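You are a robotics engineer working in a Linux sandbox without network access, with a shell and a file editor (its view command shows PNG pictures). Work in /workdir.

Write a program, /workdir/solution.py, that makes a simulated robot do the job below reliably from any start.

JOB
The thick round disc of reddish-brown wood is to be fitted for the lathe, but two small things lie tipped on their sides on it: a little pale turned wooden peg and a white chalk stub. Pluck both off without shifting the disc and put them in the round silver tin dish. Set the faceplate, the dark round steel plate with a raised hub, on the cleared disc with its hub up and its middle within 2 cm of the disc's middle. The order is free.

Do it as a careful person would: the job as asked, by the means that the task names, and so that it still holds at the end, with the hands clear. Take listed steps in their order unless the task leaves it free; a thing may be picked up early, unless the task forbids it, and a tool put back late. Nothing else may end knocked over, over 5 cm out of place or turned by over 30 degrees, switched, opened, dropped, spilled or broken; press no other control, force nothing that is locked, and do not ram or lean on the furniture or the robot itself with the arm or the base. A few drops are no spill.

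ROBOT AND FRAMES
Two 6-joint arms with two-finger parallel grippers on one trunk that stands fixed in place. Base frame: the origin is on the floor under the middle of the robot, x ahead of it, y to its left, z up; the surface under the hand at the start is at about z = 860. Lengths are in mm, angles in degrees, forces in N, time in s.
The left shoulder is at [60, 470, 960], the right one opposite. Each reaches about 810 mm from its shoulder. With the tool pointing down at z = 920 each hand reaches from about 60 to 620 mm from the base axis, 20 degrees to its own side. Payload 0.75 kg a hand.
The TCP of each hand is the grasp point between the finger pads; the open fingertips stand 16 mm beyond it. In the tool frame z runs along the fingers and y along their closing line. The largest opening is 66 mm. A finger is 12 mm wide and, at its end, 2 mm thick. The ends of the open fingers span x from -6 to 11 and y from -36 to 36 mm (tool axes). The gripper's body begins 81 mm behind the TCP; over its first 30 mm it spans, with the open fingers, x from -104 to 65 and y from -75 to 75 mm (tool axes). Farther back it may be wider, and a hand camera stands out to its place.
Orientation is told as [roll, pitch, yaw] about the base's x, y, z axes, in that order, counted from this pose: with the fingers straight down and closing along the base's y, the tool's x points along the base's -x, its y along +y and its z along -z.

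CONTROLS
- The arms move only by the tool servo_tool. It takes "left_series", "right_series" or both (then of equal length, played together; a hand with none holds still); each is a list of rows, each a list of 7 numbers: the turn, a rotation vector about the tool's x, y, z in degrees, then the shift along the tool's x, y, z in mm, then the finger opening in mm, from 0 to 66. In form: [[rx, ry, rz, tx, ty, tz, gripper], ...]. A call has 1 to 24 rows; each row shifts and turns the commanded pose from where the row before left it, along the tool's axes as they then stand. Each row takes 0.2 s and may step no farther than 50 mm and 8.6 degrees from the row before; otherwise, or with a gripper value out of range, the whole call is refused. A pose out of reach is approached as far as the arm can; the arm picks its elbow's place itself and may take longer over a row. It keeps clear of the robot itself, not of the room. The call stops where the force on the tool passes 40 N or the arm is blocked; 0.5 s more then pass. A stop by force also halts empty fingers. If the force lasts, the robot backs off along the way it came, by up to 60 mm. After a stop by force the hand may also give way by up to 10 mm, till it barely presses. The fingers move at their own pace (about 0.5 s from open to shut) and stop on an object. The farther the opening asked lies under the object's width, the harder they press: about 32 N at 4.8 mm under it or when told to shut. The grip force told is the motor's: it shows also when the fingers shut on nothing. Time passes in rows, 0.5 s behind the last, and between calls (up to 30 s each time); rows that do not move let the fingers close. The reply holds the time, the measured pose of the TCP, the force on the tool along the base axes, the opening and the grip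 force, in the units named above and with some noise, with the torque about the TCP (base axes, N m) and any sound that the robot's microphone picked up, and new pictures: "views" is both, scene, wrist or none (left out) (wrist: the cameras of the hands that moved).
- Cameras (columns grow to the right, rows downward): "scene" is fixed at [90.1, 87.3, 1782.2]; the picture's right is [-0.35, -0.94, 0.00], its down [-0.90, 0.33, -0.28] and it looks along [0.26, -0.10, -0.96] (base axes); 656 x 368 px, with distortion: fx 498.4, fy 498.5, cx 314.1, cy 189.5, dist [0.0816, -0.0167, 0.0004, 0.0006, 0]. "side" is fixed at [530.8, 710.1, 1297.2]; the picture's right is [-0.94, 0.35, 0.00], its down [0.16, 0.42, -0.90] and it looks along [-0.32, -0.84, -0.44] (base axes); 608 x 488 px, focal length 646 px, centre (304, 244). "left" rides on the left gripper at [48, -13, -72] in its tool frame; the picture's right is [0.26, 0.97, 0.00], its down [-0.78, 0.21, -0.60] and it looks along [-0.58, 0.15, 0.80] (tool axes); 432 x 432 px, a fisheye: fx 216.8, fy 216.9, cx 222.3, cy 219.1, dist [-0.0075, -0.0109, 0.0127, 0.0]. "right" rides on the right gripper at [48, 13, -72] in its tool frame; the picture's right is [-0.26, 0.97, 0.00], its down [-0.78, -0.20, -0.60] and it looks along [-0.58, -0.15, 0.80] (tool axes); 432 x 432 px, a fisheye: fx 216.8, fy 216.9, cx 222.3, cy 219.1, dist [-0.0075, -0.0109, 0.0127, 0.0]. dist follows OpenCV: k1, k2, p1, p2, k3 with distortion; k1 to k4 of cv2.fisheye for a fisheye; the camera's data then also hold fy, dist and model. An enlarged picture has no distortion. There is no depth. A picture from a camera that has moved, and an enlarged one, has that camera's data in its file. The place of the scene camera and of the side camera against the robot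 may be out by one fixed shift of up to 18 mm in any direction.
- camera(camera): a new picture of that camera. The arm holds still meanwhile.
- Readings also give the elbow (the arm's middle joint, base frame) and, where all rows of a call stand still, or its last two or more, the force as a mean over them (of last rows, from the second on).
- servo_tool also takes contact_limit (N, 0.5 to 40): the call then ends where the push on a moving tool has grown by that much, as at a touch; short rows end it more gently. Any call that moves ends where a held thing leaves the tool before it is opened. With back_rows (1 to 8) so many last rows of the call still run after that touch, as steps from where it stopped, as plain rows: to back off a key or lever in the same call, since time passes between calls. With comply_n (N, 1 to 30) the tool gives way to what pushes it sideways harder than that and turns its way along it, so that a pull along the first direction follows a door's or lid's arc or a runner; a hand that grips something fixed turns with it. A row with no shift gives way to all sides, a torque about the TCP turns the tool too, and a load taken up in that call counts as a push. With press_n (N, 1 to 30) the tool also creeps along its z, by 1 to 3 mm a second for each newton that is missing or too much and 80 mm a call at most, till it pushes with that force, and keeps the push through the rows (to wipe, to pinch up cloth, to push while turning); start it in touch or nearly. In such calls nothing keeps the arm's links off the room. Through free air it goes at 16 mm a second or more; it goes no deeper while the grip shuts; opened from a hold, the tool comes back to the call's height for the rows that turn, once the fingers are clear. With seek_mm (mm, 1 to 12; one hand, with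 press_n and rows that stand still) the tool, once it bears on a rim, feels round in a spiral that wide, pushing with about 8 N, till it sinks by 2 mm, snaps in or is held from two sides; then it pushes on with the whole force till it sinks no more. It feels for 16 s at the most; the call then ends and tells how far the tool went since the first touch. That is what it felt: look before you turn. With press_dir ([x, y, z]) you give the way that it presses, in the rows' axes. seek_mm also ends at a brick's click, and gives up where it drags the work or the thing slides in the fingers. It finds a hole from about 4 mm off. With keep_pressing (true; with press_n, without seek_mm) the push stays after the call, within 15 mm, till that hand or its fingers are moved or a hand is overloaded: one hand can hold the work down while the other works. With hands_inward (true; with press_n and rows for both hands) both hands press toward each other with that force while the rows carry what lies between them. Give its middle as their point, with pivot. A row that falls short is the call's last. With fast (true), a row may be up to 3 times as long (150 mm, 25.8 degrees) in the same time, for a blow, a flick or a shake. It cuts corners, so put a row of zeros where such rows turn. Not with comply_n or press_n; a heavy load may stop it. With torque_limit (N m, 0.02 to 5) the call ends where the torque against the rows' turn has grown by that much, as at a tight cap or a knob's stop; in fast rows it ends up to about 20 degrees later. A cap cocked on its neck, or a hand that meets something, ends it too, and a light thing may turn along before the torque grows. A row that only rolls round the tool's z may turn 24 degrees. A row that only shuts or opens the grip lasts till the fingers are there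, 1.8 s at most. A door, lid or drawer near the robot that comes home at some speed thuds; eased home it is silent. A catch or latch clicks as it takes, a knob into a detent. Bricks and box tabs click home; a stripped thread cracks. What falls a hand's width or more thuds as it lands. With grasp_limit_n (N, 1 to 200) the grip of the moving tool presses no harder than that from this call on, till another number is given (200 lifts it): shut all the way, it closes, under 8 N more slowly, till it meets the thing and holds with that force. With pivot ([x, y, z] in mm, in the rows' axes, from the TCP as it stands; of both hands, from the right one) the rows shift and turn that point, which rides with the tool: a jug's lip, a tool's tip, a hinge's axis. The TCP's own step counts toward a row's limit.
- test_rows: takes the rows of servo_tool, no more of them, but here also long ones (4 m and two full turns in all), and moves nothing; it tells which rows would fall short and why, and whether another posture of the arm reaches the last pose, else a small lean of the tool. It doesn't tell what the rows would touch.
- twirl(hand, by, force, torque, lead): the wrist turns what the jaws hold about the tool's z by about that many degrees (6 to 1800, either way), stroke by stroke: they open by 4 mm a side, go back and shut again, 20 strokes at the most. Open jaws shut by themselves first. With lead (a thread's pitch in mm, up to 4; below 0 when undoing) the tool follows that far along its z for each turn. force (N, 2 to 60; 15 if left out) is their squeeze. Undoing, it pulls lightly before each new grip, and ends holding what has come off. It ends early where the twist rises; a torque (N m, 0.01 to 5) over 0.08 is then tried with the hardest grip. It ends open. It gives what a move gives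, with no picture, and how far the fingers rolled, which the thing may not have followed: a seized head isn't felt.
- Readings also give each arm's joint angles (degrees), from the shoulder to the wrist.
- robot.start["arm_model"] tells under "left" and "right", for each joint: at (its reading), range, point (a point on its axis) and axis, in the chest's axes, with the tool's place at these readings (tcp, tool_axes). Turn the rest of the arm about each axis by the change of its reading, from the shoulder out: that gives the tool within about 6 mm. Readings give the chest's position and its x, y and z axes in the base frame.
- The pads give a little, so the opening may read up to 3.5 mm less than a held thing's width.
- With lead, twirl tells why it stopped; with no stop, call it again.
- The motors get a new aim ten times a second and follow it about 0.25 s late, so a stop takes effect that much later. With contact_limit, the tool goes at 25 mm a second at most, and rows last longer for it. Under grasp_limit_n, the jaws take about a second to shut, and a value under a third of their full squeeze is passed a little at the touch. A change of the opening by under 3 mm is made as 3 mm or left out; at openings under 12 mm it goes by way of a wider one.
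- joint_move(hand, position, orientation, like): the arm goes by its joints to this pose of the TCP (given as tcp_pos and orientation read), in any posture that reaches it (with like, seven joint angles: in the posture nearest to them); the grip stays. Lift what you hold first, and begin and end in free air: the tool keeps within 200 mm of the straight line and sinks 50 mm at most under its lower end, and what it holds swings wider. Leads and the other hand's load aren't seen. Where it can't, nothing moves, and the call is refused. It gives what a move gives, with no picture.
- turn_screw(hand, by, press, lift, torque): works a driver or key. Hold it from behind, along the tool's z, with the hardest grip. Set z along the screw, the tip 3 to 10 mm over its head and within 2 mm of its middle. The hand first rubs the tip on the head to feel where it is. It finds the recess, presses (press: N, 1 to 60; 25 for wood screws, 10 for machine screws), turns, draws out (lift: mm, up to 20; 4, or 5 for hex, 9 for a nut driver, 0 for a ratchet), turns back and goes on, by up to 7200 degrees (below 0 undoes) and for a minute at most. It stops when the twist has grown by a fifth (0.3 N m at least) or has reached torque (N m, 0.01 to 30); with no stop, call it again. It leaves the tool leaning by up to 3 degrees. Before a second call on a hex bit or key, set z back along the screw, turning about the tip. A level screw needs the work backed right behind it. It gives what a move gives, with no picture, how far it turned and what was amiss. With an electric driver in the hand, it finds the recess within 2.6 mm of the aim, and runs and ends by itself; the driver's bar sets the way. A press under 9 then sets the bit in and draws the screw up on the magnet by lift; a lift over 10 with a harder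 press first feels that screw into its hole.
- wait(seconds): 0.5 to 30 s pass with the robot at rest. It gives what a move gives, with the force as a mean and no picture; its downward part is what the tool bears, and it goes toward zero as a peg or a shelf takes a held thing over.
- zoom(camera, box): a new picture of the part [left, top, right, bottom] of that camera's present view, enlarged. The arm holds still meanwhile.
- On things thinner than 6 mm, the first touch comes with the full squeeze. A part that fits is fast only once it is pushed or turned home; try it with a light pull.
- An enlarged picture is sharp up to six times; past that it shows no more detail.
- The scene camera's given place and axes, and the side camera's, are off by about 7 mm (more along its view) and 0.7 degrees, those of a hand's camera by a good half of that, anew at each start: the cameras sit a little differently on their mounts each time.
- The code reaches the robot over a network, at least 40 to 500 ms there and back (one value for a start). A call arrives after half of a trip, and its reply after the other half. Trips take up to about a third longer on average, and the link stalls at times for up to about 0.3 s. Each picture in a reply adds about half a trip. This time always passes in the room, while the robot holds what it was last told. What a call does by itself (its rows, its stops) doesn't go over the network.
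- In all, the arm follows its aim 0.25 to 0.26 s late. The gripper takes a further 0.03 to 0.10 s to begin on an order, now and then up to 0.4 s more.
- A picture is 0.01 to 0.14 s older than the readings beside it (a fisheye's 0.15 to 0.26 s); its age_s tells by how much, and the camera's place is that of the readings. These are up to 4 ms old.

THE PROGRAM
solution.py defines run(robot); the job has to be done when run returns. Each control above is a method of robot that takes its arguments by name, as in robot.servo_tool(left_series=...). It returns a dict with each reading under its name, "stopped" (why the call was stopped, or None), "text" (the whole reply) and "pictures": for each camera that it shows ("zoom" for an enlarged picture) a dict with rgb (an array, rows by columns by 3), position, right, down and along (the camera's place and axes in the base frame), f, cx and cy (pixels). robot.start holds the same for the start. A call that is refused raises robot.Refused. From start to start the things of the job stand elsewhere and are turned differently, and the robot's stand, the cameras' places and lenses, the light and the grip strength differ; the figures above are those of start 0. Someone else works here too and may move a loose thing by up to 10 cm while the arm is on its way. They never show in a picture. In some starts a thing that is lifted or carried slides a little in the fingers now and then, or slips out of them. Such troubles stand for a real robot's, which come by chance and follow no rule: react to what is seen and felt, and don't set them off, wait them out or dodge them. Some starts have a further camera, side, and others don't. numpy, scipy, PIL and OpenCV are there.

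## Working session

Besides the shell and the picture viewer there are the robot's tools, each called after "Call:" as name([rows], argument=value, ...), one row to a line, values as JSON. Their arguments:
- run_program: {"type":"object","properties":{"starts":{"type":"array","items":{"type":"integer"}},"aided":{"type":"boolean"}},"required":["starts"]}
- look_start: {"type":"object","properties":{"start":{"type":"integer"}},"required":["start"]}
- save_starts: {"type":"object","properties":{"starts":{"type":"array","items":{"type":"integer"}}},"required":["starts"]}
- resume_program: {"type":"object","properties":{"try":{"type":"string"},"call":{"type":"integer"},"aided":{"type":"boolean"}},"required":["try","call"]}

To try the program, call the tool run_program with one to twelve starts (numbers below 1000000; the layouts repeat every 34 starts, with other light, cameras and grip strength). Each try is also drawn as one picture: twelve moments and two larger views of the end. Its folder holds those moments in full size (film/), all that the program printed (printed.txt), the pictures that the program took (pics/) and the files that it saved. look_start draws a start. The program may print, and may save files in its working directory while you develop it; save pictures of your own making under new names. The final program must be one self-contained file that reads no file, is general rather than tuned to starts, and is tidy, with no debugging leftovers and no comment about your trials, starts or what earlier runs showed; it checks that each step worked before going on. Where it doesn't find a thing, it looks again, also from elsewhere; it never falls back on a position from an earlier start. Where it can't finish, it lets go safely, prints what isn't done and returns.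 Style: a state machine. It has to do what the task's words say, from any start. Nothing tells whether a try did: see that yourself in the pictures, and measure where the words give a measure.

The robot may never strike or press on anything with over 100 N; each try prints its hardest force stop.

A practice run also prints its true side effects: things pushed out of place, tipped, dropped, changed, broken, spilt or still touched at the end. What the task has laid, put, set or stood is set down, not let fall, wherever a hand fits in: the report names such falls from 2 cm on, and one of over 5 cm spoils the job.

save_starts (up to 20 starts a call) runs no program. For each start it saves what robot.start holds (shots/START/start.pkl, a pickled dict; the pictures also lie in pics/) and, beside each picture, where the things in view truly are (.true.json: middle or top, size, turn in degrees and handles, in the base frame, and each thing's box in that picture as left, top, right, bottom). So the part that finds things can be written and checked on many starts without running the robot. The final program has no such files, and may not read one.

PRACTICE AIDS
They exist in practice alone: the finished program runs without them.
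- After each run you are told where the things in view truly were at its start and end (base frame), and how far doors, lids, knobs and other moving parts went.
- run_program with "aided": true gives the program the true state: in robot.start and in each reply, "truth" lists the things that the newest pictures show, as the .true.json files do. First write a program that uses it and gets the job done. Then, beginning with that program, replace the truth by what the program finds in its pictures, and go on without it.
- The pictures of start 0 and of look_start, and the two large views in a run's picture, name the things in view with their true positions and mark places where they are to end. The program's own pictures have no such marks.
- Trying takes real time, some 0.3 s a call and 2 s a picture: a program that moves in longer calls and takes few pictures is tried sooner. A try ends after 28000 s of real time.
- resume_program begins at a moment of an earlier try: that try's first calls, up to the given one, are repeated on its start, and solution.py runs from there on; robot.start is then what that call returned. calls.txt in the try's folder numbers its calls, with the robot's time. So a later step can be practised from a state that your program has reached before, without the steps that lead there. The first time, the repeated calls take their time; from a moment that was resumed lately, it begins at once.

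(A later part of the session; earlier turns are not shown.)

```bash
cd /workdir; cat src/a_base.py src/b_view.py src/c_things.py
```

```text
"""Clear the bowl blank (peg and chalk into the tin dish) and set the faceplate on it.

The scene camera tells roughly where things are. The hand cameras then measure each
thing against the fingers, since the arms' own readings are several degrees off.
Lengths are in mm and angles in degrees unless a name says otherwise.
"""
from collections import namedtuple
from contextlib import suppress
from itertools import product

import cv2
import numpy as np
from scipy.ndimage import map_coordinates
from scipy.optimize import least_squares
from scipy.spatial.transform import Rotation

UP = np.array([0.0, 0.0, 1.0])
TOOL_DOWN = np.diag([-1.0, 1.0, -1.0])
BENCH_Z = 860.0


# ---------------------------------------------------------------- geometry

def turn(vector):
    """Rotation matrix of a rotation vector."""
    return Rotation.from_rotvec(vector, degrees=True).as_matrix()


def turn_vector(matrix):
    return Rotation.from_matrix(matrix).as_rotvec(degrees=True)


def unit(vector):
    return vector / np.linalg.norm(vector, axis=-1, keepdims=True)


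def heading(azimuth):
    """Level unit vector(s) at an azimuth."""
    a = np.radians(azimuth)
    return np.stack([np.cos(a), np.sin(a), np.zeros_like(a)], -1)


def azimuth_of(vector):
    return float(np.degrees(np.arctan2(vector[1], vector[0])))


def wrap(angle, period=360.0):
    return (angle + period / 2) % period - period / 2


def gap(a, b):
    """Level distance between two points."""
    return float(np.hypot(a[0] - b[0], a[1] - b[1]))


def softened(residuals):
    """Residuals whose squares grow only logarithmically, so that outliers weigh little."""
    return np.sign(residuals) * np.sqrt(np.log1p(residuals ** 2))


def tool_frame(azimuth, lean, side_lean=0.0):
    """Fingers down and leaning toward an azimuth, closing across it, the camera on the near side."""
    return turn(azimuth * UP) @ turn([side_lean, 0, 0]) @ turn([0, -lean, 0]) @ TOOL_DOWN


def facing(frame):
    """The azimuth of a tool frame."""
    return azimuth_of(np.cross(frame[:, 1], UP))


class Pose:
    """A place, and a frame whose columns are the axes."""

    def __init__(self, place, frame=np.eye(3)):
        self.place, self.frame = np.array(place, float), frame

    @property
    def azimuth(self):
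        return azimuth_of(self.frame[:, 0])

    def carry(self, points):
        """Points given in this pose's own frame, as they lie outside it."""
        return self.place + points @ self.frame.T

    def shifted(self, shift):
        return Pose(self.place + shift, self.frame)

    def turned(self, vector):
        """Turned about its own axes."""
        return Pose(self.place, self.frame @ turn(vector))

    def then(self, other):
        return Pose(self.carry(other.place), self.frame @ other.frame)

    def inverse(self):
        return Pose(-self.place @ self.frame, self.frame.T)


# ---------------------------------------------------------------- pictures

class View:
    """A picture with its camera's lens and place."""

    def __init__(self, picture):
        self.rgb = np.asarray(picture["rgb"], np.float32)
        self.smooth = cv2.GaussianBlur(self.rgb, (0, 0), 0.6)
        self.position = np.array(picture["position"], float)
        axes = np.array([picture["right"], picture["down"], picture["along"]], float).T
        self.axes = Rotation.from_matrix(axes).as_matrix()
        self.focal = np.array([picture["f"], picture.get("fy", picture["f"])], float)
        self.centre = np.array([picture["cx"], picture["cy"]], float)
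        self.model = picture.get("model")
        self.dist = np.array(picture.get("dist", [0.0] * 5), float)
        self.usable = np.zeros(self.rgb.shape[:2], np.uint8)
        self.usable[2:-2, 2:-2] = 1
        if self.model == "fisheye":
            rows, columns = np.indices(self.usable.shape)
            reach = np.hypot(columns - self.centre[0], rows - self.centre[1])
            self.usable[reach > 1.07 * self.focal[0]] = 0

    def project(self, points):
        local = (points - self.position) @ self.axes
        k = self.dist
        if self.model == "fisheye":
            r = np.hypot(local[..., 0], local[..., 1]) + 1e-9
            t = np.minimum(np.arctan2(r, local[..., 2]), 1.5)
            bent = t * (1 + k[0] * t ** 2 + k[1] * t ** 4 + k[2] * t ** 6 + k[3] * t ** 8)
            flat = local[..., :2] * (bent / r)[..., None]
        else:
            flat = np.clip(local[..., :2] / np.maximum(local[..., 2:], 1e-3), -1.4, 1.4)
            x, y = flat[..., 0], flat[..., 1]
            r2 = x * x + y * y
            gain = 1 + k[0] * r2 + k[1] * r2 ** 2 + k[4] * r2 ** 3
            flat = np.stack([x * gain + 2 * k[2] * x * y + k[3] * (r2 + 2 * x * x),
                             y * gain + 2 * k[3] * x * y + k[2] * (r2 + 2 * y * y)], -1)
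        return flat * self.focal + self.centre

    def cast(self, points, z):
        """Where the lines of sight through some points meet a level plane."""
        sight = points - self.position
        return self.position + sight * (z - self.position[2]) / sight[..., 2:]

    def colours(self, pixels):
        """Colours at pixel places of any shape, and whether each may be used."""
        at = [pixels[..., 1], pixels[..., 0]]
        values = np.stack([map_coordinates(self.smooth[..., c], at, order=1) for c in range(3)], -1)
        return values, map_coordinates(self.usable, at, order=0) > 0

    def from_above(self, middle, half, step):
        """The level plane through a point as seen from above: its points, colours and usable part."""
        xs, ys = (np.arange(-h, h + step / 2, step) for h in np.broadcast_to(half, 2))
        points = middle + np.stack(np.meshgrid(xs, ys, [0.0], indexing="ij"), -1)[:, :, 0]
        pixels = self.project(points).astype(np.float32)
        image = cv2.remap(self.rgb, pixels, None, cv2.INTER_LINEAR)
        return points, image, cv2.remap(self.usable, pixels, None, cv2.INTER_NEAREST) > 0

    def swing(self, rotation, pivot):
        """Turns the camera about a point."""
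        self.position = pivot + rotation @ (self.position - pivot)
        self.axes = rotation @ self.axes

    def hide(self, points, margin=3):
        """Marks the outline of a convex body as not to be used."""
        hull = cv2.convexHull(np.round(self.project(points)).astype(np.int32))
        cv2.fillConvexPoly(self.usable, hull, 0)
        cv2.polylines(self.usable, [hull], True, 0, 2 * margin)


def redness(rgb):
    return np.log((rgb[..., 0] + 8) / (rgb[..., 1] + 8))


def yellowness(rgb):
    return np.log((rgb[..., 1] + 8) / (rgb[..., 2] + 8))


def lightness(rgb):
    return np.log(rgb.mean(-1) + 20)


def tones(rgb):
    """Three channels in which edges are measured, little swayed by exposure."""
    return np.stack([lightness(rgb), 1.3 * redness(rgb), 0.7 * yellowness(rgb)], -1)


def normals_of(view, points, tangents):
    """Pixels of points on an outline, and the outline's normals there."""
    pixels = view.project(points)
    along = unit(view.project(points + 0.1 * tangents) - pixels + 1e-9)
    return pixels, np.stack([along[..., 1], -along[..., 0]], -1)


# ---------------------------------------------------------------- the fingers in the picture

TIP_Z, TIP_BACK, TIP_FRONT = 16.3, -1.5, 8.9
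PAD_MIDDLE = (TIP_BACK + TIP_FRONT) / 2


def finger_corners(opening, side, length):
    """A finger's tip corners and its edges' points some way up, in the tool frame."""
    back = np.array([TIP_BACK, side * opening / 2, TIP_Z])
    front = np.array([TIP_FRONT, side * opening / 2, TIP_Z])
    back_up = back + length * np.array([-0.344, side * 0.09, -1.0])
    front_up = front + length * np.array([0.225, side * 0.36, -1.0])
    return back_up, back, front, front_up


def finger_body(opening, side, length):
    """Corners of a wedge that holds a finger's end, in the tool frame."""
    back_up, back, front, front_up = finger_corners(opening, side, length)
    swapped = [[back_up[0], front_up[1], back_up[2]], [front_up[0], back_up[1], front_up[2]]]
    return np.vstack([back_up, back, front, front_up, swapped])


def finger_root(opening, side):
    """Corners of a box that holds the slide on which a finger sits, in the tool frame."""
    return np.array(list(product((-50, 27), side * (opening / 2 + np.array([7, 75])), (-52, -80))))


def measure_mount(view, tool, opening):
    """How far the camera sits from its given place, told by the edges of the open fingers."""
    points, tangents = [], []
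    for side in (-1, 1):
        back_up, back, front, _ = finger_corners(opening, side, 50)
        front_up = finger_corners(opening, side, 35)[3]
        for start, end, shares in ((back_up, back, np.linspace(0.06, 0.94, 20)),
                                   (back, front, np.linspace(0.25, 0.75, 5)),
                                   (front, front_up, np.linspace(0.06, 0.94, 18))):
            points.append(start + shares[:, None] * (end - start))
            tangents.append(np.tile(side * unit(end - start), (len(shares), 1)))
    points = tool.carry(np.vstack(points))
    normals = normals_of(view, points, np.vstack(tangents) @ tool.frame.T)[1]
    red, blue = view.rgb[..., 0], view.rgb[..., 2]
    not_finger = cv2.GaussianBlur(red + 10 + np.maximum(red - blue, 0), (0, 0), 0.7)

    def sample(pixels):
        return map_coordinates(not_finger, [pixels[..., 1], pixels[..., 0]], order=1) + 1e-3

    def pixels_at(shift):
        return view.project(points - (shift @ tool.frame.T)[..., None, :])

    grid = np.stack(np.meshgrid(*[np.arange(-9.0, 9.1)] * 3), -1).reshape(-1, 3)
    pixels = pixels_at(grid)
    contrast = np.log(sample(pixels + 2 * normals) / sample(pixels - 2 * normals))
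    shift = grid[np.clip(contrast, -0.3, 0.5).mean(1).argmax()]
    for width in (4, 3):
        steps = np.arange(-width, width + 0.1, 0.25)
        pixels = pixels_at(shift)
        profile = sample(pixels[:, None] + steps[:, None] * normals[:, None])
        edges = pixels + steps[(profile[:, 6:] - profile[:, :-6]).argmax(1) + 3, None] * normals

        def misses(s):
            return ((pixels_at(s) - edges) * normals).sum(1)

        shift = least_squares(lambda s: np.r_[softened(misses(s) / 0.6), s / 4], shift).x
    return shift


# ---------------------------------------------------------------- the things

class Round:
    """A round thing: rings (radius, height over its foot). The first ring holds its origin.

    Each thing also has posts, the upright cylinders that hold it: (x, radius, top, hollow radius).
    """

    azimuths = [0.0]

    def __init__(self, name, rings, solid, slack, is_own_colour, edge_weights, inner_weight, hollow=0.0):
        self.name, self.solid, self.slack, self.is_own_colour = name, solid, slack, is_own_colour
        self.edge_weights, self.inner_weight = np.array(edge_weights), inner_weight
        self.radius, self.height = rings[0]
        self.posts = [(0.0, r + 1, h - self.height, hollow * (r > hollow)) for r, h in rings]
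        around = heading(np.arange(0, 360, 5.0))
        self.points = np.vstack([r * around + (h - self.height) * UP for r, h in rings])
        self.tangents = np.tile(np.cross(UP, around), (len(rings), 1))
        self.main = np.arange(len(self.points)) < len(around)

    def turn_spreads(self, tilt):
        return tilt, tilt, 0.01

    def outline(self, eye):
        """Points and tangents of the edges seen from an eye in its frame; which are the main ones."""
        sight = self.points + np.arange(2.0, 60.0, 1.5)[:, None, None] * unit(eye - self.points)
        seen = ~self.solid(np.hypot(sight[..., 0], sight[..., 1]), sight[..., 2] + self.height).any(0)
        return self.points[seen], self.tangents[seen], self.main[seen]


class Stub:
    """A small thing that lies along its x: convex pieces, each a list of (x, half width).

    Its cross-section is a circle where squareness is 2, and nears a square as that grows.
    """

    azimuths = np.arange(0.0, 360.0, 10.0)
    inner_weight = 0.0

    def __init__(self, name, pieces, squareness, slack, is_own_colour, edge_weights):
        self.name, self.slack, self.is_own_colour = name, slack, is_own_colour
        self.edge_weights = np.array(edge_weights)
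        self.radius = max(abs(x) for piece in pieces for x, _ in piece)
        self.height = float(np.mean([max(r for _, r in piece) for piece in pieces[:2]]))
        around = np.roll(heading(np.arange(0, 360, 10.0)), 1, axis=1)
        around /= np.linalg.norm(around, ord=squareness, axis=1, keepdims=True)
        self.pieces = [np.vstack([r * around + [x, 0, 0] for x, r in piece]) for piece in pieces]
        self.points = np.vstack(self.pieces)
        self.posts = [(x, r, r, 0.0) for piece in pieces for x, r in piece]

    def turn_spreads(self, tilt):
        return 0.01, tilt, 30.0

    def outline(self, eye):
        """Points and tangents of its silhouette from an eye in its frame; all are main ones."""
        across = np.linalg.svd(eye[None])[2][1:]

        def flat(points):
            return ((points @ across.T) / (1 - points @ eye / (eye @ eye))[:, None]).astype(np.float32)

        hulls = [piece[cv2.convexHull(flat(piece), returnPoints=False)[:, 0]] for piece in self.pieces]
        points, tangents = [], []
        for hull in hulls:
            loop = np.vstack([hull, hull[:1]])
            run = np.r_[0, np.cumsum(np.linalg.norm(np.diff(flat(loop), axis=0), axis=1))]
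            at = np.arange(0.5, run[-1] - 0.5, 2.0)
            before, here, after = (np.stack([np.interp(at + d, run, c) for c in loop.T], -1)
                                   for d in (-0.5, 0.0, 0.5))
            others = [flat(other) for other in hulls if other is not hull]
            free = [all(cv2.pointPolygonTest(other, tuple(p.tolist()), True) < -0.2 for other in others)
                    for p in flat(here)]
            points.append(here[free])
            tangents.append(unit(after - before)[free])
        points = np.vstack(points)
        return points, np.vstack(tangents), np.ones(len(points), bool)


def is_wood(rgb):
    return (redness(rgb) < 0.75) & (yellowness(rgb) > 0.18)


def is_pale_wood(rgb):
    return (redness(rgb) < 0.42) & (yellowness(rgb) > 0.15) & (yellowness(rgb) > redness(rgb))


def is_tin(rgb):
    return redness(rgb) < 0.27


def is_steel(rgb):
    return redness(rgb) < 0.36


def is_white(rgb):
    glaring = rgb[..., 1] > 245
    return (redness(rgb) < 0.22) & (yellowness(rgb) < np.where(glaring, 0.1, 0.2)) & (rgb.mean(-1) > 60)


DISH_FLOOR = 3.0
DISC = Round("disc", [(75.0, 50.0), (74.0, 0.0)],
             lambda r, h: (r < 77) & (h < 49.9), 0.6, is_wood, (1.0, 1.0, 1.0), 0.5)
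DISH = Round("dish", [(44.5, 36.0), (33.0, DISH_FLOOR)],
             lambda r, h: (h > 30) & (h < 35.9) & (r > 41.5), 0.8, is_tin, (0.3, 1.5, 1.0), 0.3, hollow=36.0)
PLATE = Round("faceplate", [(40.0, 7.5), (19.0, 28.0), (12.5, 28.0)],
              lambda r, h: (r < 22) & (h < 27.9), 1.0, is_steel, (1.0, 1.0, 1.0), 1.0)
PEG = Stub("peg", [[(40.5, 6.5), (38.5, 9.5), (34, 11.8), (27, 12.5), (18, 11.8), (6, 9.9)],
                   [(6, 9.9), (-10, 11.3), (-22, 12.5), (-30.5, 11.8)],
                   [(-30.5, 5.8), (-40.5, 5.8)]], 2, 0.9, is_pale_wood, (0.5, 1.5, 1.0))
CHALK = Stub("chalk", [[(14.0, 11.0), (-14.0, 9.0)]], 5, 1.4, is_white, (0.5, 1.2, 1.2))


class Sighting(Pose):
    """A thing's pose in a picture; the share of its edges in view that agree, and of its whole outline."""

    def __init__(self, place, frame, support, seen):
        super().__init__(place, frame)
        self.support, self.seen = support, seen
```

```bash
cd /workdir; cat src/d_find.py src/e_arm.py
```

```text
# ---------------------------------------------------------------- finding things in a picture

def edge_maps(image, usable, directions):
    """For each direction, how clearly an edge lies across it."""
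    channels = cv2.GaussianBlur(tones(image), (0, 0), 0.8)
    dx = cv2.Sobel(channels, cv2.CV_32F, 0, 1) / 8
    dy = cv2.Sobel(channels, cv2.CV_32F, 1, 0) / 8
    xx, xy, yy = (dx * dx).sum(-1), (dx * dy).sum(-1), (dy * dy).sum(-1)
    maps = []
    for c, s, _ in heading(np.arange(directions) * 180 / directions).tolist():
        across = np.sqrt(np.abs(c * c * xx + 2 * c * s * xy + s * s * yy))
        along = np.sqrt(np.abs(s * s * xx - 2 * c * s * xy + c * c * yy))
        edge = cv2.GaussianBlur(np.clip((across - 1.5 * along) / 0.07, 0, 1), (0, 0), 0.7)
        maps.append(np.where(usable, edge, np.float32(0.3)))
    return maps


def candidates(view, thing, middle, half, scales, count):
    """The likeliest poses of a thing in a level window, from its outline and its colour."""
    step, directions = 2.0, 24
    border = int(1.2 * thing.radius / step) + 8
    points, image, usable = view.from_above(middle, np.add(half, border * step), step)
    usable = cv2.erode(usable.astype(np.uint8), np.ones((5, 5), np.uint8)) > 0
    edges = edge_maps(image, usable, directions)
    own = np.where(usable, thing.is_own_colour(image), 0.6).astype(np.float32)
    rows, columns = (n - 2 * border for n in own.shape)
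    inner = np.s_[border:border + rows, border:border + columns]
    trials = [(turn(azimuth * UP), scale) for azimuth in thing.azimuths for scale in scales]
    scores = np.zeros((len(trials), rows, columns), np.float32)
    for score, (frame, scale) in zip(scores, trials):
        outline, tangents, main = thing.outline((view.position - middle) @ frame)
        here, ahead = (view.cast(middle + p[main] @ frame.T, middle[2]) - middle
                       for p in (outline, outline + 0.1 * tangents))
        normals = np.arctan2((ahead - here)[:, 0], (here - ahead)[:, 1]) * directions / np.pi
        cells = np.clip(np.round(here[:, :2] * scale / step), -border, border).astype(np.int32) + border
        for normal, (i, j) in zip(np.round(normals).astype(int) % directions, cells):
            score += edges[normal][i:i + rows, j:j + columns]
        body = np.zeros((2 * border + 1,) * 2, np.float32)
        cv2.fillConvexPoly(body, cv2.convexHull(cells[:, ::-1].copy()), 1.0)
        body = cv2.erode(body, np.ones((3, 3), np.uint8))
        score *= cv2.filter2D(own, -1, body / body.sum())[inner] / len(cells) * (1 - abs(scale - 1))
    found = []
    for _ in range(count):
        k, i, j = np.unravel_index(scores.argmax(), scores.shape)
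        if scores[k, i, j] < 0.15:
            break
        frame, scale = trials[k]
        found.append(Pose(view.position + (points[inner][i, j] - view.position) / scale, frame))
        alike = [abs(other - scale) < 0.07 for _, other in trials]
        scores[alike, max(i - 8, 0):i + 9, max(j - 8, 0):j + 9] = 0
    return found


def fit(view, thing, rough, height, height_spread, tilt_spread):
    """Draws a thing's outline onto the picture's edges, from a rough pose on."""
    state = np.r_[rough.place, 0.0, 0.0, 0.0]
    spread = np.r_[100, 100, height_spread, thing.turn_spreads(tilt_spread)]
    expected = np.r_[rough.place[:2], height, 0.0, 0.0, 0.0]

    def frame_at(x):
        return rough.frame @ turn(x[3:])

    for width, all_edges in ((5.0, False), (3.0, False), (3.0, True), (2.0, True), (1.5, True)):
        frame = frame_at(state)
        outline, tangents, main = thing.outline((view.position - state[:3]) @ frame)
        pixels, normals = normals_of(view, state[:3] + outline @ frame.T, tangents @ frame.T)
        pixels_per_mm = view.focal[0] / np.linalg.norm(state[:3] - view.position)
        reach = max(width * pixels_per_mm, 2.0) + 1.0
        steps = np.arange(-reach, reach + 0.1, 0.25)
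        rgb, usable = view.colours(pixels[:, None] + steps[:, None] * normals[:, None])
        profile = tones(rgb)
        change = profile[:, 8:] - profile[:, :-8]
        strength = np.linalg.norm(change * thing.edge_weights, axis=-1)
        best = (strength * (1 - 0.3 * (steps[4:-4] / reach) ** 2)).argmax(1)
        edges = pixels + steps[best + 4, None] * normals
        in_view = usable.all(1)
        sharp = (np.linalg.norm(change, axis=-1).max(1) > 0.08) & (best > 0) & (best < len(steps) - 9)
        used = in_view & sharp & (main | all_edges)
        caution = 1.0 if all_edges else np.array([1, 1, 2.5, 2.5, 2.5, 1])
        if used.sum() < 15:
            return None

        def misses(x):
            return ((view.project(x[:3] + outline @ frame_at(x).T) - edges) * normals).sum(1)

        def cost(x):
            return np.r_[0.7 * softened(misses(x)[used] / (0.3 * reach)), (x - expected) / spread * caution]

        state = least_squares(cost, state, max_nfev=25).x
    agrees = used & (np.abs(misses(state)) < max(0.8, thing.slack * pixels_per_mm))
    inside, usable = view.colours(view.project(state[:3] + 0.7 * outline[main] @ frame_at(state).T))
    purity = (thing.is_own_colour(inside) | ~usable).mean()
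    weights = np.where(main, 1.0, thing.inner_weight) * in_view
    support = weights @ agrees / weights.sum() * min(1.0, 0.4 + purity)
    return Sighting(state[:3], frame_at(state), support, agrees[main].mean())


def best_of(sightings, least_support, least_seen=0.35):
    """The sighting that is best borne out, if any is good enough."""
    good = [s for s in sightings if s and s.support >= least_support and s.seen >= least_seen]
    return max(good, key=lambda s: s.support + 0.2 * s.seen, default=None)


def stands_out(view, thing, sighting):
    """Whether a stub's own colour gives way to the bench's red nearly all round its outline."""
    eye = (view.position - sighting.place) @ sighting.frame
    outline, tangents, _ = thing.outline(eye)
    normals = unit(np.cross(tangents, eye))
    normals *= np.sign((normals * outline).sum(1))[:, None]
    inside = view.colours(view.project(sighting.carry(outline - 4 * normals)))[0]
    outside, usable = view.colours(view.project(sighting.carry(outline + 4 * normals)))
    redder = redness(outside) > np.maximum(redness(inside), 0.05) + 0.17
    return (usable & thing.is_own_colour(inside) & redder).mean() > 0.6


def both_ways(poses):
    return poses + [pose.turned(180 * UP) for pose in poses]


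# ---------------------------------------------------------------- arms

JOINTS = [0, 1, 3, 4, 5, 6]
WIDE_OPEN = 66.0


class Trouble(Exception):
    """A step did not work."""


class Stopped(Trouble):
    """A move ended early."""


class Kinematics:
    """One arm's geometry, from the model that the robot tells."""

    def __init__(self, start, hand):
        model = start["arm_model"][hand]
        chest = np.array(start["chest position"])
        self.zero = np.array(model["at"])[JOINTS]
        self.points = np.array(model["point"])[JOINTS] + chest
        self.axes = unit(np.array(model["axis"])[JOINTS])
        self.limits = np.array(model["range"])[JOINTS]
        self.tool_place = np.array(model["tcp"]) + chest
        self.tool_axes = Rotation.from_matrix(np.array(model["tool_axes"]).T).as_matrix()
        self.shoulder, elbow, wrist = self.points[[1, 2, 4]]
        self.arm_length = np.linalg.norm(elbow - self.shoulder) + np.linalg.norm(wrist - elbow)
        self.hand_length = np.linalg.norm(self.tool_place - wrist)

    def spare_reach(self, pose):
        """How much farther the arm could stretch at this pose."""
        wrist = pose.place - self.hand_length * pose.frame[:, 2]
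        return self.arm_length - np.linalg.norm(wrist - self.shoulder)

    def forward(self, angles):
        """The tool's pose, and how it changes with each joint."""
        turns = turn(self.axes * (angles - self.zero)[:, None])
        rotation, shift = np.eye(3), np.zeros(3)
        axes, points = [], []
        for axis, point, joint_turn in zip(self.axes, self.points, turns):
            axes.append(rotation @ axis)
            points.append(rotation @ point + shift)
            shift = shift + rotation @ (point - joint_turn @ point)
            rotation = rotation @ joint_turn
        place = rotation @ self.tool_place + shift
        rates = np.hstack([np.radians(np.cross(axes, place - points)), 3 * np.array(axes)]).T
        return Pose(place, rotation @ self.tool_axes), rates

    def inverse(self, pose, near):
        """Joint angles for a pose, or None where it lies out of reach."""
        angles = np.array(near, float)
        for _ in range(40):
            now, rates = self.forward(angles)
            miss = np.r_[pose.place - now.place, 3 * turn_vector(pose.frame @ now.frame.T)]
            if np.linalg.norm(miss) < 0.02:
                inside = (angles > self.limits[:, 0]) & (angles < self.limits[:, 1])
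                return angles if inside.all() else None
            change = np.linalg.solve(rates.T @ rates + 0.01 * np.eye(6), rates.T @ miss)
            angles += change * min(1.0, 15 / np.abs(change).max())
        return None


def poses_between(start, end, step, degrees):
    """Evenly spaced poses after one pose, up to another."""
    shift, rotation = end.place - start.place, turn_vector(end.frame @ start.frame.T)
    count = int(np.ceil(max(np.linalg.norm(shift) / step, np.linalg.norm(rotation) / degrees, 1)))
    return [Pose(start.place + share * shift, turn(share * rotation) @ start.frame)
            for share in np.arange(1, count + 1) / count]


class Arm:
    """Moves one arm along straight lines, leading each joint by what its friction holds it back."""

    SAG = np.array([0.0, 1.1, 0.25, 0.0, 0.1, 0.0])
    FRICTION = np.array([0.15, 1.1, 0.45, 0.18, 0.25, 0.12])

    def __init__(self, robot, name):
        self.robot, self.name = robot, name
        self.reading = robot.start
        self.kinematics = Kinematics(robot.start, name)
        self.aim, self.anchored = self.pose, False
        self.sag = self.SAG.copy()
        self.way = np.zeros(6)
        self.lag = np.zeros(6)
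        self.opening = WIDE_OPEN

    def read(self, what):
        return np.array(self.reading[f"{self.name}_{what}"], float)

    @property
    def pose(self):
        axes = Rotation.from_euler("xyz", self.read("orientation"), degrees=True).as_matrix()
        return Pose(self.read("tcp_pos"), axes @ TOOL_DOWN)

    @property
    def angles(self):
        return self.read("joint angles")[JOINTS]

    @property
    def width(self):
        return float(self.read("gripper_width"))

    def take(self, reply):
        """Keeps a move's readings. After a stop the commanded pose is only roughly known."""
        self.reading = reply
        if reply["stopped"]:
            self.aim, self.anchored = self.pose, False
            raise Stopped(reply["stopped"])

    def anchor(self):
        """In free air: commands the present aim outright, since rows only tell steps from it."""
        if not self.anchored:
            orientation = Rotation.from_matrix(self.aim.frame @ TOOL_DOWN).as_euler("xyz", degrees=True)
            self.take(self.robot.joint_move(hand=self.name, position=self.aim.place.tolist(),
                                            orientation=orientation.tolist(),
                                            like=self.read("joint angles").tolist()))
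            self.anchored = True

    def send(self, aims, views="none", **options):
        """Plays commanded poses as rows, and keeps track of the commanded pose."""
        poses = [self.aim]
        for aim in aims:
            poses += poses_between(poses[-1], aim, 48, 8.4)
        for first in range(0, len(poses) - 1, 24):
            batch = poses[first:first + 25]
            rows = [[*turn_vector(a.frame.T @ b.frame), *(b.place - a.place) @ a.frame, self.opening]
                    for a, b in zip(batch, batch[1:])]
            series = {f"{self.name}_series": np.array(rows).tolist()}
            self.take(self.robot.servo_tool(views=views, **series, **options))
            self.aim = batch[-1]

    def move(self, poses, step):
        """Goes through poses, given as the readings are to tell them."""
        path, last = [self.angles], self.pose
        for pose in poses:
            for between in poses_between(last, pose, step, max(step / 4, 2.0)):
                path.append(self.kinematics.inverse(between, path[-1]))
                if path[-1] is None:
                    raise Stopped("out of reach")
            last = pose
        aims = []
        for before, after in zip(path, path[1:]):
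            self.way = np.where(np.abs(after - before) > 0.05, np.sign(after - before), self.way)
            lead = self.FRICTION * self.way - self.sag
            aims += [self.kinematics.forward(a + lead)[0] for a in ([after] if aims else [before, after])]
        self.send(aims)
        self.lag = self.angles - path[-1]

    def learn_sag(self):
        """After a move that ended in free air: aims the joints better from now on."""
        if self.anchored:
            self.sag = self.SAG + np.clip(self.sag - self.SAG + 0.7 * self.lag, -2.0, 2.0)

    def set_fingers(self, opening, **options):
        self.opening = float(np.clip(opening, 0.0, WIDE_OPEN))
        self.send([self.aim] * 2, **options)
```

```bash
cd /workdir; cat src/f_hand.py src/g_plan.py src/h_scene.py
```

```text
# ---------------------------------------------------------------- hands

TRAVEL_Z = BENCH_Z + 130


def backed(pose, distance):
    return pose.shifted(-distance * pose.frame[:, 2])


class Hand(Arm):
    """An arm with its camera. Its poses are levelled: the tilt that pictures reveal is taken out."""

    def __init__(self, robot, name):
        super().__init__(robot, name)
        side = 1.0 if name == "left" else -1.0
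        self.mount = np.array([48.0, -13.0 * side, -72.0])
        self.mount_shifts = []
        self.rest = Pose(self.kinematics.shoulder + [220.0, 30.0 * side, 120.0], TOOL_DOWN)
        self.rest_angles = self.kinematics.inverse(self.rest, self.angles)
        self.resting = False
        self.level = np.eye(3)
        self.bench = BENCH_Z
        self.measured_at = {}
        self.load = None
        self.load_pose = None
        if name in robot.start["pictures"]:
            self.present_view()

    @property
    def stance(self):
        return Pose(self.pose.place, self.level @ self.pose.frame)

    @property
    def holds(self):
        return self.load is not None and self.width > 5

    def reaches(self, pose, lift):
        """Whether it gets to a pose and to a place above it, with the wrist in a sound posture."""
        twist = wrap(facing(pose.frame) - azimuth_of(pose.place - self.kinematics.shoulder))
        ends = [pose, pose.shifted(lift * UP)]
        if abs(twist) > 100 or min(self.kinematics.spare_reach(end) for end in ends) < 18:
            return False
        postures = (self.kinematics.inverse(end, self.rest_angles) for end in ends)
        return all(a is not None and a[4] > 18 and abs(a[3]) < 75 for a in postures)

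    def go(self, *poses, step=30.0, free=True):
        """Moves through poses; free says that nothing is expected to be touched at the end."""
        self.resting = False
        self.move([Pose(pose.place, self.level.T @ pose.frame) for pose in poses], step)
        if free and self.way[1] > 0:
            self.learn_sag()

    def rise_to(self, z):
        """Goes straight up, and draws in toward the shoulder where the arm is too short for that."""
        if self.pose.place[2] < z - 3:
            pose = self.stance.shifted((z - self.pose.place[2]) * UP)
            inward = -heading(azimuth_of(pose.place - self.kinematics.shoulder))
            self.go(pose.shifted(max(0.0, 12 - self.kinematics.spare_reach(pose)) * inward), step=12.0)

    def travel(self, pose):
        """Goes over to a pose well above everything, and comes down on it."""
        self.rise_to(TRAVEL_Z)
        self.go(pose.shifted(max(TRAVEL_Z - pose.place[2], 12.0) * UP), pose)

    def park(self):
        if not self.resting:
            self.rise_to(TRAVEL_Z)
            self.go(self.rest, step=40.0)
            self.anchor()
            self.resting = True

    def withdraw(self, release):
        """Lets go, opening by so much at first, and backs out along the fingers."""
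        self.load = None
        if self.opening == 0:
            self.set_fingers(self.width + release)
        if self.pose.place[2] < TRAVEL_Z - 20:
            self.go(backed(self.stance, 45.0), step=8.0)
            self.opening = WIDE_OPEN
            self.go(backed(self.stance, 35.0))
        self.opening = WIDE_OPEN

    def present_view(self):
        """The newest picture, placed by the fingers in it, levelled, and with the fingers masked."""
        view, tool = View(self.reading["pictures"][self.name]), self.pose
        view.position = tool.carry(self.mount)
        if self.width > 45 and len(self.mount_shifts) < 7:
            self.mount_shifts.append(measure_mount(view, tool, self.width))
        view.position = tool.carry(self.mount + np.median(self.mount_shifts or [np.zeros(3)], axis=0))
        for side in (-1, 1):
            view.hide(tool.carry(finger_body(self.width, side, 75)))
            view.hide(tool.carry(finger_root(self.width, side)))
        view.swing(self.level, tool.place)
        return view

    def look(self):
        self.send([self.aim], views="wrist")
        view = self.present_view()
        if self.holds:
            self.measure_load(view)
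        return view

    def level_by(self, view, thing, sighting):
        """Turns the view so that a round thing in it stands level, and tells where that then is."""
        rotation = turn(np.degrees(np.cross(sighting.frame[:, 2], UP)))
        pivot = self.pose.place
        view.swing(rotation, pivot)
        place = pivot + rotation @ (sighting.place - pivot)
        self.level, self.bench = self.measured_at[thing] = rotation @ self.level, place[2] - thing.height
        return Pose(place)

    def recall(self, thing):
        """Takes up the tilt and the bench's height that were last measured at a thing."""
        self.level, self.bench = self.measured_at.get(thing, (self.level, self.bench))

    def measure_load(self, view):
        """Sees how the held thing sits in the fingers, as it may have slid, and masks it."""
        thing, expected = self.load, self.stance.then(self.load_pose)
        rough = {PLATE: [expected], PEG: both_ways([expected]), CHALK: []}[thing]
        rough += [pose.shifted(-6 * UP) for pose in rough]
        sighting = best_of([fit(view, thing, pose, expected.place[2], 4, 5) for pose in rough], 0.75, 0.3)
        if sighting:
            measured = self.stance.inverse().then(sighting)
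            if abs(measured.place[1]) < 5:
                self.load_pose = measured
        view.hide(self.stance.then(self.load_pose).carry(1.05 * thing.points))
        return sighting


# ---------------------------------------------------------------- choosing poses

# Per thing: the point gripped, its height over what lies under the fingertips, the widths that a
# good grip reads, the squeeze, and the lean that suits the hand best. For setting it down: the height
# of the last look, how far it is pressed down, and how far the fingers open to let go.
Grip = namedtuple("Grip", "point room widths squeeze lean hover press release")
GRIPS = {CHALK: Grip(np.zeros(3), 10.0, (12.0, 40.0), 20.0, 15.0, 42.0, 0.0, 9.0),
         PEG: Grip(np.array([4.0, 0.0, 0.0]), 12.5, (15.0, 28.0), 25.0, 27.0, 42.0, 0.0, 10.0),
         PLATE: Grip(8.0 * UP, 7.5, (30.0, 45.0), 200.0, 24.0, 16.0, 4.0, 25.0)}
# One way of taking a thing: the tool's frame, how far along the thing, and the opening on the way in.
Grasp = namedtuple("Grasp", "frame along opening")
TIP_CLEARANCE = 3.5
PEG_SLOPE = 27.0
LATHE_CORNER = (490.0, 280.0)


def outward(hand, place):
    return azimuth_of(place - hand.kinematics.shoulder)


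def viewing_pose(hand, place):
    """A pose from which the hand's camera has a place well in view, or None."""
    for lean in (15, 20, 10, 25, 30, 0, 35, 40, 45):
        pose = backed(Pose(place, tool_frame(outward(hand, place), lean)), 135.0)
        if hand.reaches(pose, 25.0):
            return pose
    return None


def grasp_pose(thing, lying, grasp):
    """The tool pose that has the pads at the thing's grip point and the tips just clear."""
    grip, frame = GRIPS[thing], grasp.frame
    tips = np.array([finger_corners(grasp.opening, side, 0)[1:3] for side in (-1, 1)]) @ frame.T
    above = TIP_CLEARANCE - grip.room - tips[..., 2].min()
    depth = -(above + PAD_MIDDLE * frame[2, 0]) / frame[2, 2]
    point = lying.carry(grip.point) + grasp.along * heading(facing(frame))
    return Pose(point - frame @ [PAD_MIDDLE, 0.0, depth], frame)


def grasp_options(hand, thing, lying):
    """Ways of taking a thing, each with a cost."""
    if thing is PLATE:
        azimuths = [(abs(a) / 6, outward(hand, lying.place) / 3 + a) for a in range(-90, 91, 15)]
        side_leans, alongs, openings = [0], [0], [(0, WIDE_OPEN)]
    else:
        azimuths = [(0, a) for a in (lying.azimuth, lying.azimuth + 180)
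                    if abs(wrap(a - outward(hand, lying.place))) < 100]
        side_leans, openings = range(-21, 22, 7), [(0, 50.0), (12, 36.0)]
        alongs = [0, 20, -20] if thing is PEG else [0]
    for (awkwardness, azimuth), lean, side_lean in product(azimuths, range(0, 43, 3), side_leans):
        frame = tool_frame(azimuth, lean, side_lean)
        cost = awkwardness + abs(lean - GRIPS[thing].lean) + 2 * abs(side_lean)
        for along, (narrowness, opening) in product(alongs, openings):
            yield cost + abs(along) + narrowness, Grasp(frame, along, opening)


def crowding(pose, opening, posts, bench):
    """A cost for how near the hand comes to other things on its way in to a pose.

    Posts are upright cylinders (x, y, radius, top, and the radius of their hollow). The lathe
    stands at the far left, so the hand is not to overhang its fingers there.
    """
    fingers = [finger_body(opening + 4, side, length) for side in (-1, 1) for length in range(10, 100, 12)]
    body = list(product((-104, -60, -20, 25, 65), (-75, -37, 0, 37, 75), [-81]))
    camera = list(product((45, 70), (-35, 0, 35), [-62]))
    points = np.vstack([backed(pose, d).carry(np.vstack([*fingers, body, camera])) for d in (0, 25, 50, 75)])
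    clearance = 2.5 * (points[:, 2].min() - bench)
    for x, y, radius, top, hollow in posts:
        distance = np.hypot(points[:, 0] - x, points[:, 1] - y)
        aside = np.maximum(distance - radius, hollow - distance)
        clearance = min(clearance, np.maximum(aside, 2.5 * (points[:, 2] - top)).min())
    farthest = points[points[:, 1] > LATHE_CORNER[1], 0].max(initial=0.0)
    overhang = farthest - max(LATHE_CORNER[0], pose.place[0] + 35)
    return 10 * max(0.0, 6 - clearance) + max(0.0, overhang)


def plate_options(hand, load_pose, disc):
    """Tool poses that have the held faceplate on the middle of the disc, each with a cost."""
    level = load_pose.frame.T
    for off_radial, tilt in product(range(-60, 61, 15), (0, 6, -6, 12, -12)):
        frame = turn((outward(hand, disc.place) + off_radial - facing(level)) * UP) @ level @ turn([0, tilt, 0])
        height = PLATE.height + PLATE.radius * np.sin(np.radians(abs(tilt)))
        yield abs(off_radial) + 15 * abs(tilt), Pose(disc.place + height * UP - frame @ load_pose.place, frame)


def dish_options(hand, thing, load_pose, dish, free_side):
    """Tool poses that have a held stub just over the dish's floor, each with a cost.

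    The chalk goes to one side. The peg is longer than the floor is wide: it goes beside the
    chalk on a slope, one end on the floor and the other at the rim.
    """
    axis = load_pose.frame[:, 0] * -np.sign(load_pose.frame[0, 0])
    grip_lean = np.degrees(np.arctan2(axis[2], -axis[0]))
    best_lean, toward_rim, over_floor = (grip_lean - PEG_SLOPE, 4.0, 6.0) if thing is PEG else (0, 0, 2.5)
    floor = dish.place - (DISH.height - DISH_FLOOR) * UP
    present = facing(hand.stance.frame)
    for azimuth, extra in product(np.arange(-180.0, 180.0, 10.0), (0, 6, 12, 18)):
        across = heading(azimuth + 90)
        aside = 1.0 if free_side is None else across @ free_side
        frame = tool_frame(azimuth, best_lean + extra)
        lowest = (thing.points @ (frame @ load_pose.frame)[2]).min()
        middle = floor + (over_floor - lowest) * UP + 10.5 * np.sign(aside) * across
        cost = abs(wrap(azimuth - present)) / 20 + 100 * (1 - abs(aside)) + 2 * extra
        yield cost, Pose(middle - toward_rim * heading(azimuth) - frame @ load_pose.place, frame)


# ---------------------------------------------------------------- where things are

GOALS = {CHALK: DISH, PEG: DISH, PLATE: DISC}


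def origin_height(thing, base):
    """How high over the bench a thing's origin is when it lies on a base; None is the bench."""
    if base is DISH:
        return DISH_FLOOR + thing.height + (12.0 if thing is PEG else 1.0)
    return thing.height + (base.height if base else 0.0)


class Scene:
    """Where each thing was last seen, what it lies on, and how far from that base's origin."""

    def __init__(self):
        self.known = {}
        self.lies_on = {CHALK: DISC, PEG: DISC, PLATE: None, DISC: None, DISH: None}
        self.offset = {}

    def place_of(self, thing):
        """Where a thing or its base was last seen, or None."""
        pose = self.known.get(thing) or self.known.get(self.lies_on[thing])
        return pose.place if pose else None

    def expect(self, thing, base, pose):
        """Notes where a thing should be that has yet to be seen there."""
        self.known[thing], self.lies_on[thing] = pose, base
        self.offset.pop(thing, None)

    def is_placed(self, thing):
        """Whether a thing was seen where the job wants it."""
        if self.lies_on[thing] is not GOALS[thing] or thing not in self.offset:
            return False
        x, y, z = self.offset[thing]
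        return np.hypot(x, y) < 12 if thing is PLATE else np.hypot(x, y) < 32 and z < 2

    def free_side(self, thing):
        """The level direction in which the dish has room for a stub, or None if it is empty."""
        other = PEG if thing is CHALK else CHALK
        if self.lies_on[other] is DISH and other in self.offset:
            across = heading(self.known[other].azimuth + 90) if other is PEG else self.offset[other]
            return -heading(azimuth_of(across)) * (1.0 if across @ self.offset[other] > 0 else -1.0)
        return None

    def posts(self, hand, thing):
        """Upright cylinders that hold all the other things, for judging how near a hand comes."""
        posts = []
        for other, pose in self.known.items():
            if other is not thing:
                z = hand.bench + origin_height(other, self.lies_on[other])
                for along, radius, top, hollow in other.posts:
                    x, y, rise = along * pose.frame[:, 0]
                    posts.append((pose.place[0] + x, pose.place[1] + y, radius, z + rise + top, hollow))
        return posts

    def highest_top(self, thing):
        """How high over the bench the other things stand."""
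        return max(origin_height(other, base) + other.points[:, 2].max()
                   for other, base in self.lies_on.items() if other is not thing)

    def is_mistaken(self, thing, place):
        """Dish and faceplate look alike: whether the other of the two is known to be there."""
        rival = self.known.get({DISH: PLATE, PLATE: DISH}.get(thing))
        return rival is not None and gap(rival.place, place) < 45

    def sight_from_afar(self, robot, camera, view, thing):
        """Looks for a round thing in a fixed camera's picture, and makes sure by enlarging it."""
        z = BENCH_Z + thing.height
        rough = candidates(view, thing, np.array([400.0, 30.0, z]), (260, 500), [1.0], 5)
        fitted = [fit(view, thing, pose, z, 5, 0.3) for pose in rough]
        fitted = [s for s in fitted if s and not self.is_mistaken(thing, s.place)]
        for sighting in sorted(fitted, key=lambda s: -s.support)[:3]:
            pixels = view.project(sighting.carry(1.5 * thing.points))
            box = np.clip([pixels.min(0), pixels.max(0)], 0, view.rgb.shape[1::-1]).astype(int)
            close = View(robot.zoom(camera=camera, box=box.ravel().tolist())["pictures"]["zoom"])
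            sure = best_of([fit(close, thing, sighting, z, 8, 1.0)], 0.6)
            if sure:
                self.known[thing] = Pose(close.cast(sure.place, z))
                return

    def sight_standing(self, hand, view, thing, around):
        """Looks for a round thing on the bench around a place, and levels hand and view by it."""
        middle = np.r_[around[:2], hand.bench + thing.height]
        familiar = thing in hand.measured_at
        rough = [Pose(middle)] + candidates(view, thing, middle, 120, np.arange(0.85, 1.16, 0.03), 3)
        fitted = [fit(view, thing, pose, middle[2], *((4, 1.5) if familiar else (12, 3))) for pose in rough]
        fitted = [s for s in fitted if s and not self.is_mistaken(thing, s.place)]
        unmoved = [s for s in fitted if familiar and gap(s.place, self.known[thing].place) < 10]
        sighting = best_of(unmoved, 0.75) or best_of(fitted, 0.64) or best_of(unmoved, 0.55, 0.2)
        if sighting:
            self.expect(thing, None, hand.level_by(view, thing, sighting))
        return sighting

    def match_lying(self, hand, view, thing, base, around):
        """The best match for a thing on a base, or for a stub on the bench around a place."""
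        middle = np.r_[around[:2], hand.bench + origin_height(thing, base)]
        radius = base.radius - 5 if base else 140.0
        rough = candidates(view, thing, middle, radius, [1.0, 1.12] if base is DISH else [1.0], 4)
        if thing in self.known and self.lies_on[thing] is base:
            last = self.known[thing]
            rough.append(Pose(np.r_[last.place[:2], middle[2]], turn(last.azimuth * UP)))
        if thing is not PLATE:
            rough = both_ways(rough)
        spreads = (0.5, 0.5) if base is DISC else (2, 1)
        if thing is PEG and base is DISH:
            rough, spreads = [pose.turned([0, slope, 0]) for pose in rough for slope in (-22, 0, 22)], (6, 10)
        fitted = [fit(view, thing, pose, middle[2], *spreads) for pose in rough]
        fitted = [s for s in fitted if s and gap(s.place, middle) < radius + 5]
        if base:
            return best_of(fitted, 0.62, 0.5)
        return best_of([s for s in fitted if stands_out(view, thing, s)], 0.68, 0.6)

    def note(self, thing, base, sighting):
        sloping = thing is PEG and base is DISH
        self.expect(thing, base, Pose(sighting.place, sighting.frame if sloping else turn(sighting.azimuth * UP)))
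        if base:
            self.offset[thing] = sighting.place - self.known[base].place

    def sight_bases_near(self, hand, view, thing, place):
        """Measures the things near a place on which a thing may lie, and tells which were seen."""
        near = [base for base in ((DISC,) if thing is PLATE else (DISH, DISC))
                if base in self.known and gap(self.known[base].place, place) < base.radius + 110]
        near.sort(key=lambda base: base.radius - gap(self.known[base].place, place))
        return [base for base in near if self.sight_standing(hand, view, base, self.known[base].place)]

    def track(self, hand, view, thing):
        """Looks for a thing near where it was, on the same base. Tells whether it was seen."""
        base, around = self.lies_on[thing], self.place_of(thing)
        if base:
            if not self.sight_standing(hand, view, base, self.known[base].place):
                return False
            around = self.known[base].place
        elif isinstance(thing, Round):
            return bool(self.sight_standing(hand, view, thing, around))
        else:
            self.sight_bases_near(hand, view, thing, around)
        sighting = self.match_lying(hand, view, thing, base, around)
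        if sighting:
            self.note(thing, base, sighting)
        return bool(sighting)

    def spot(self, hand, view, thing, around):
        """Looks for a thing on the bench around a place and on all near it. Tells whether it was seen."""
        bases = self.sight_bases_near(hand, view, thing, around) if thing in GOALS else []
        matches = {base: self.match_lying(hand, view, thing, base, self.known[base].place) for base in bases}
        if isinstance(thing, Stub):
            matches[None] = self.match_lying(hand, view, thing, None, around)
        found = [base for base, sighting in matches.items() if sighting]
        if found:
            base = max(found, key=lambda b: matches[b].support)
            self.note(thing, base, matches[base])
            return True
        return isinstance(thing, Round) and bool(self.sight_standing(hand, view, thing, around))
```

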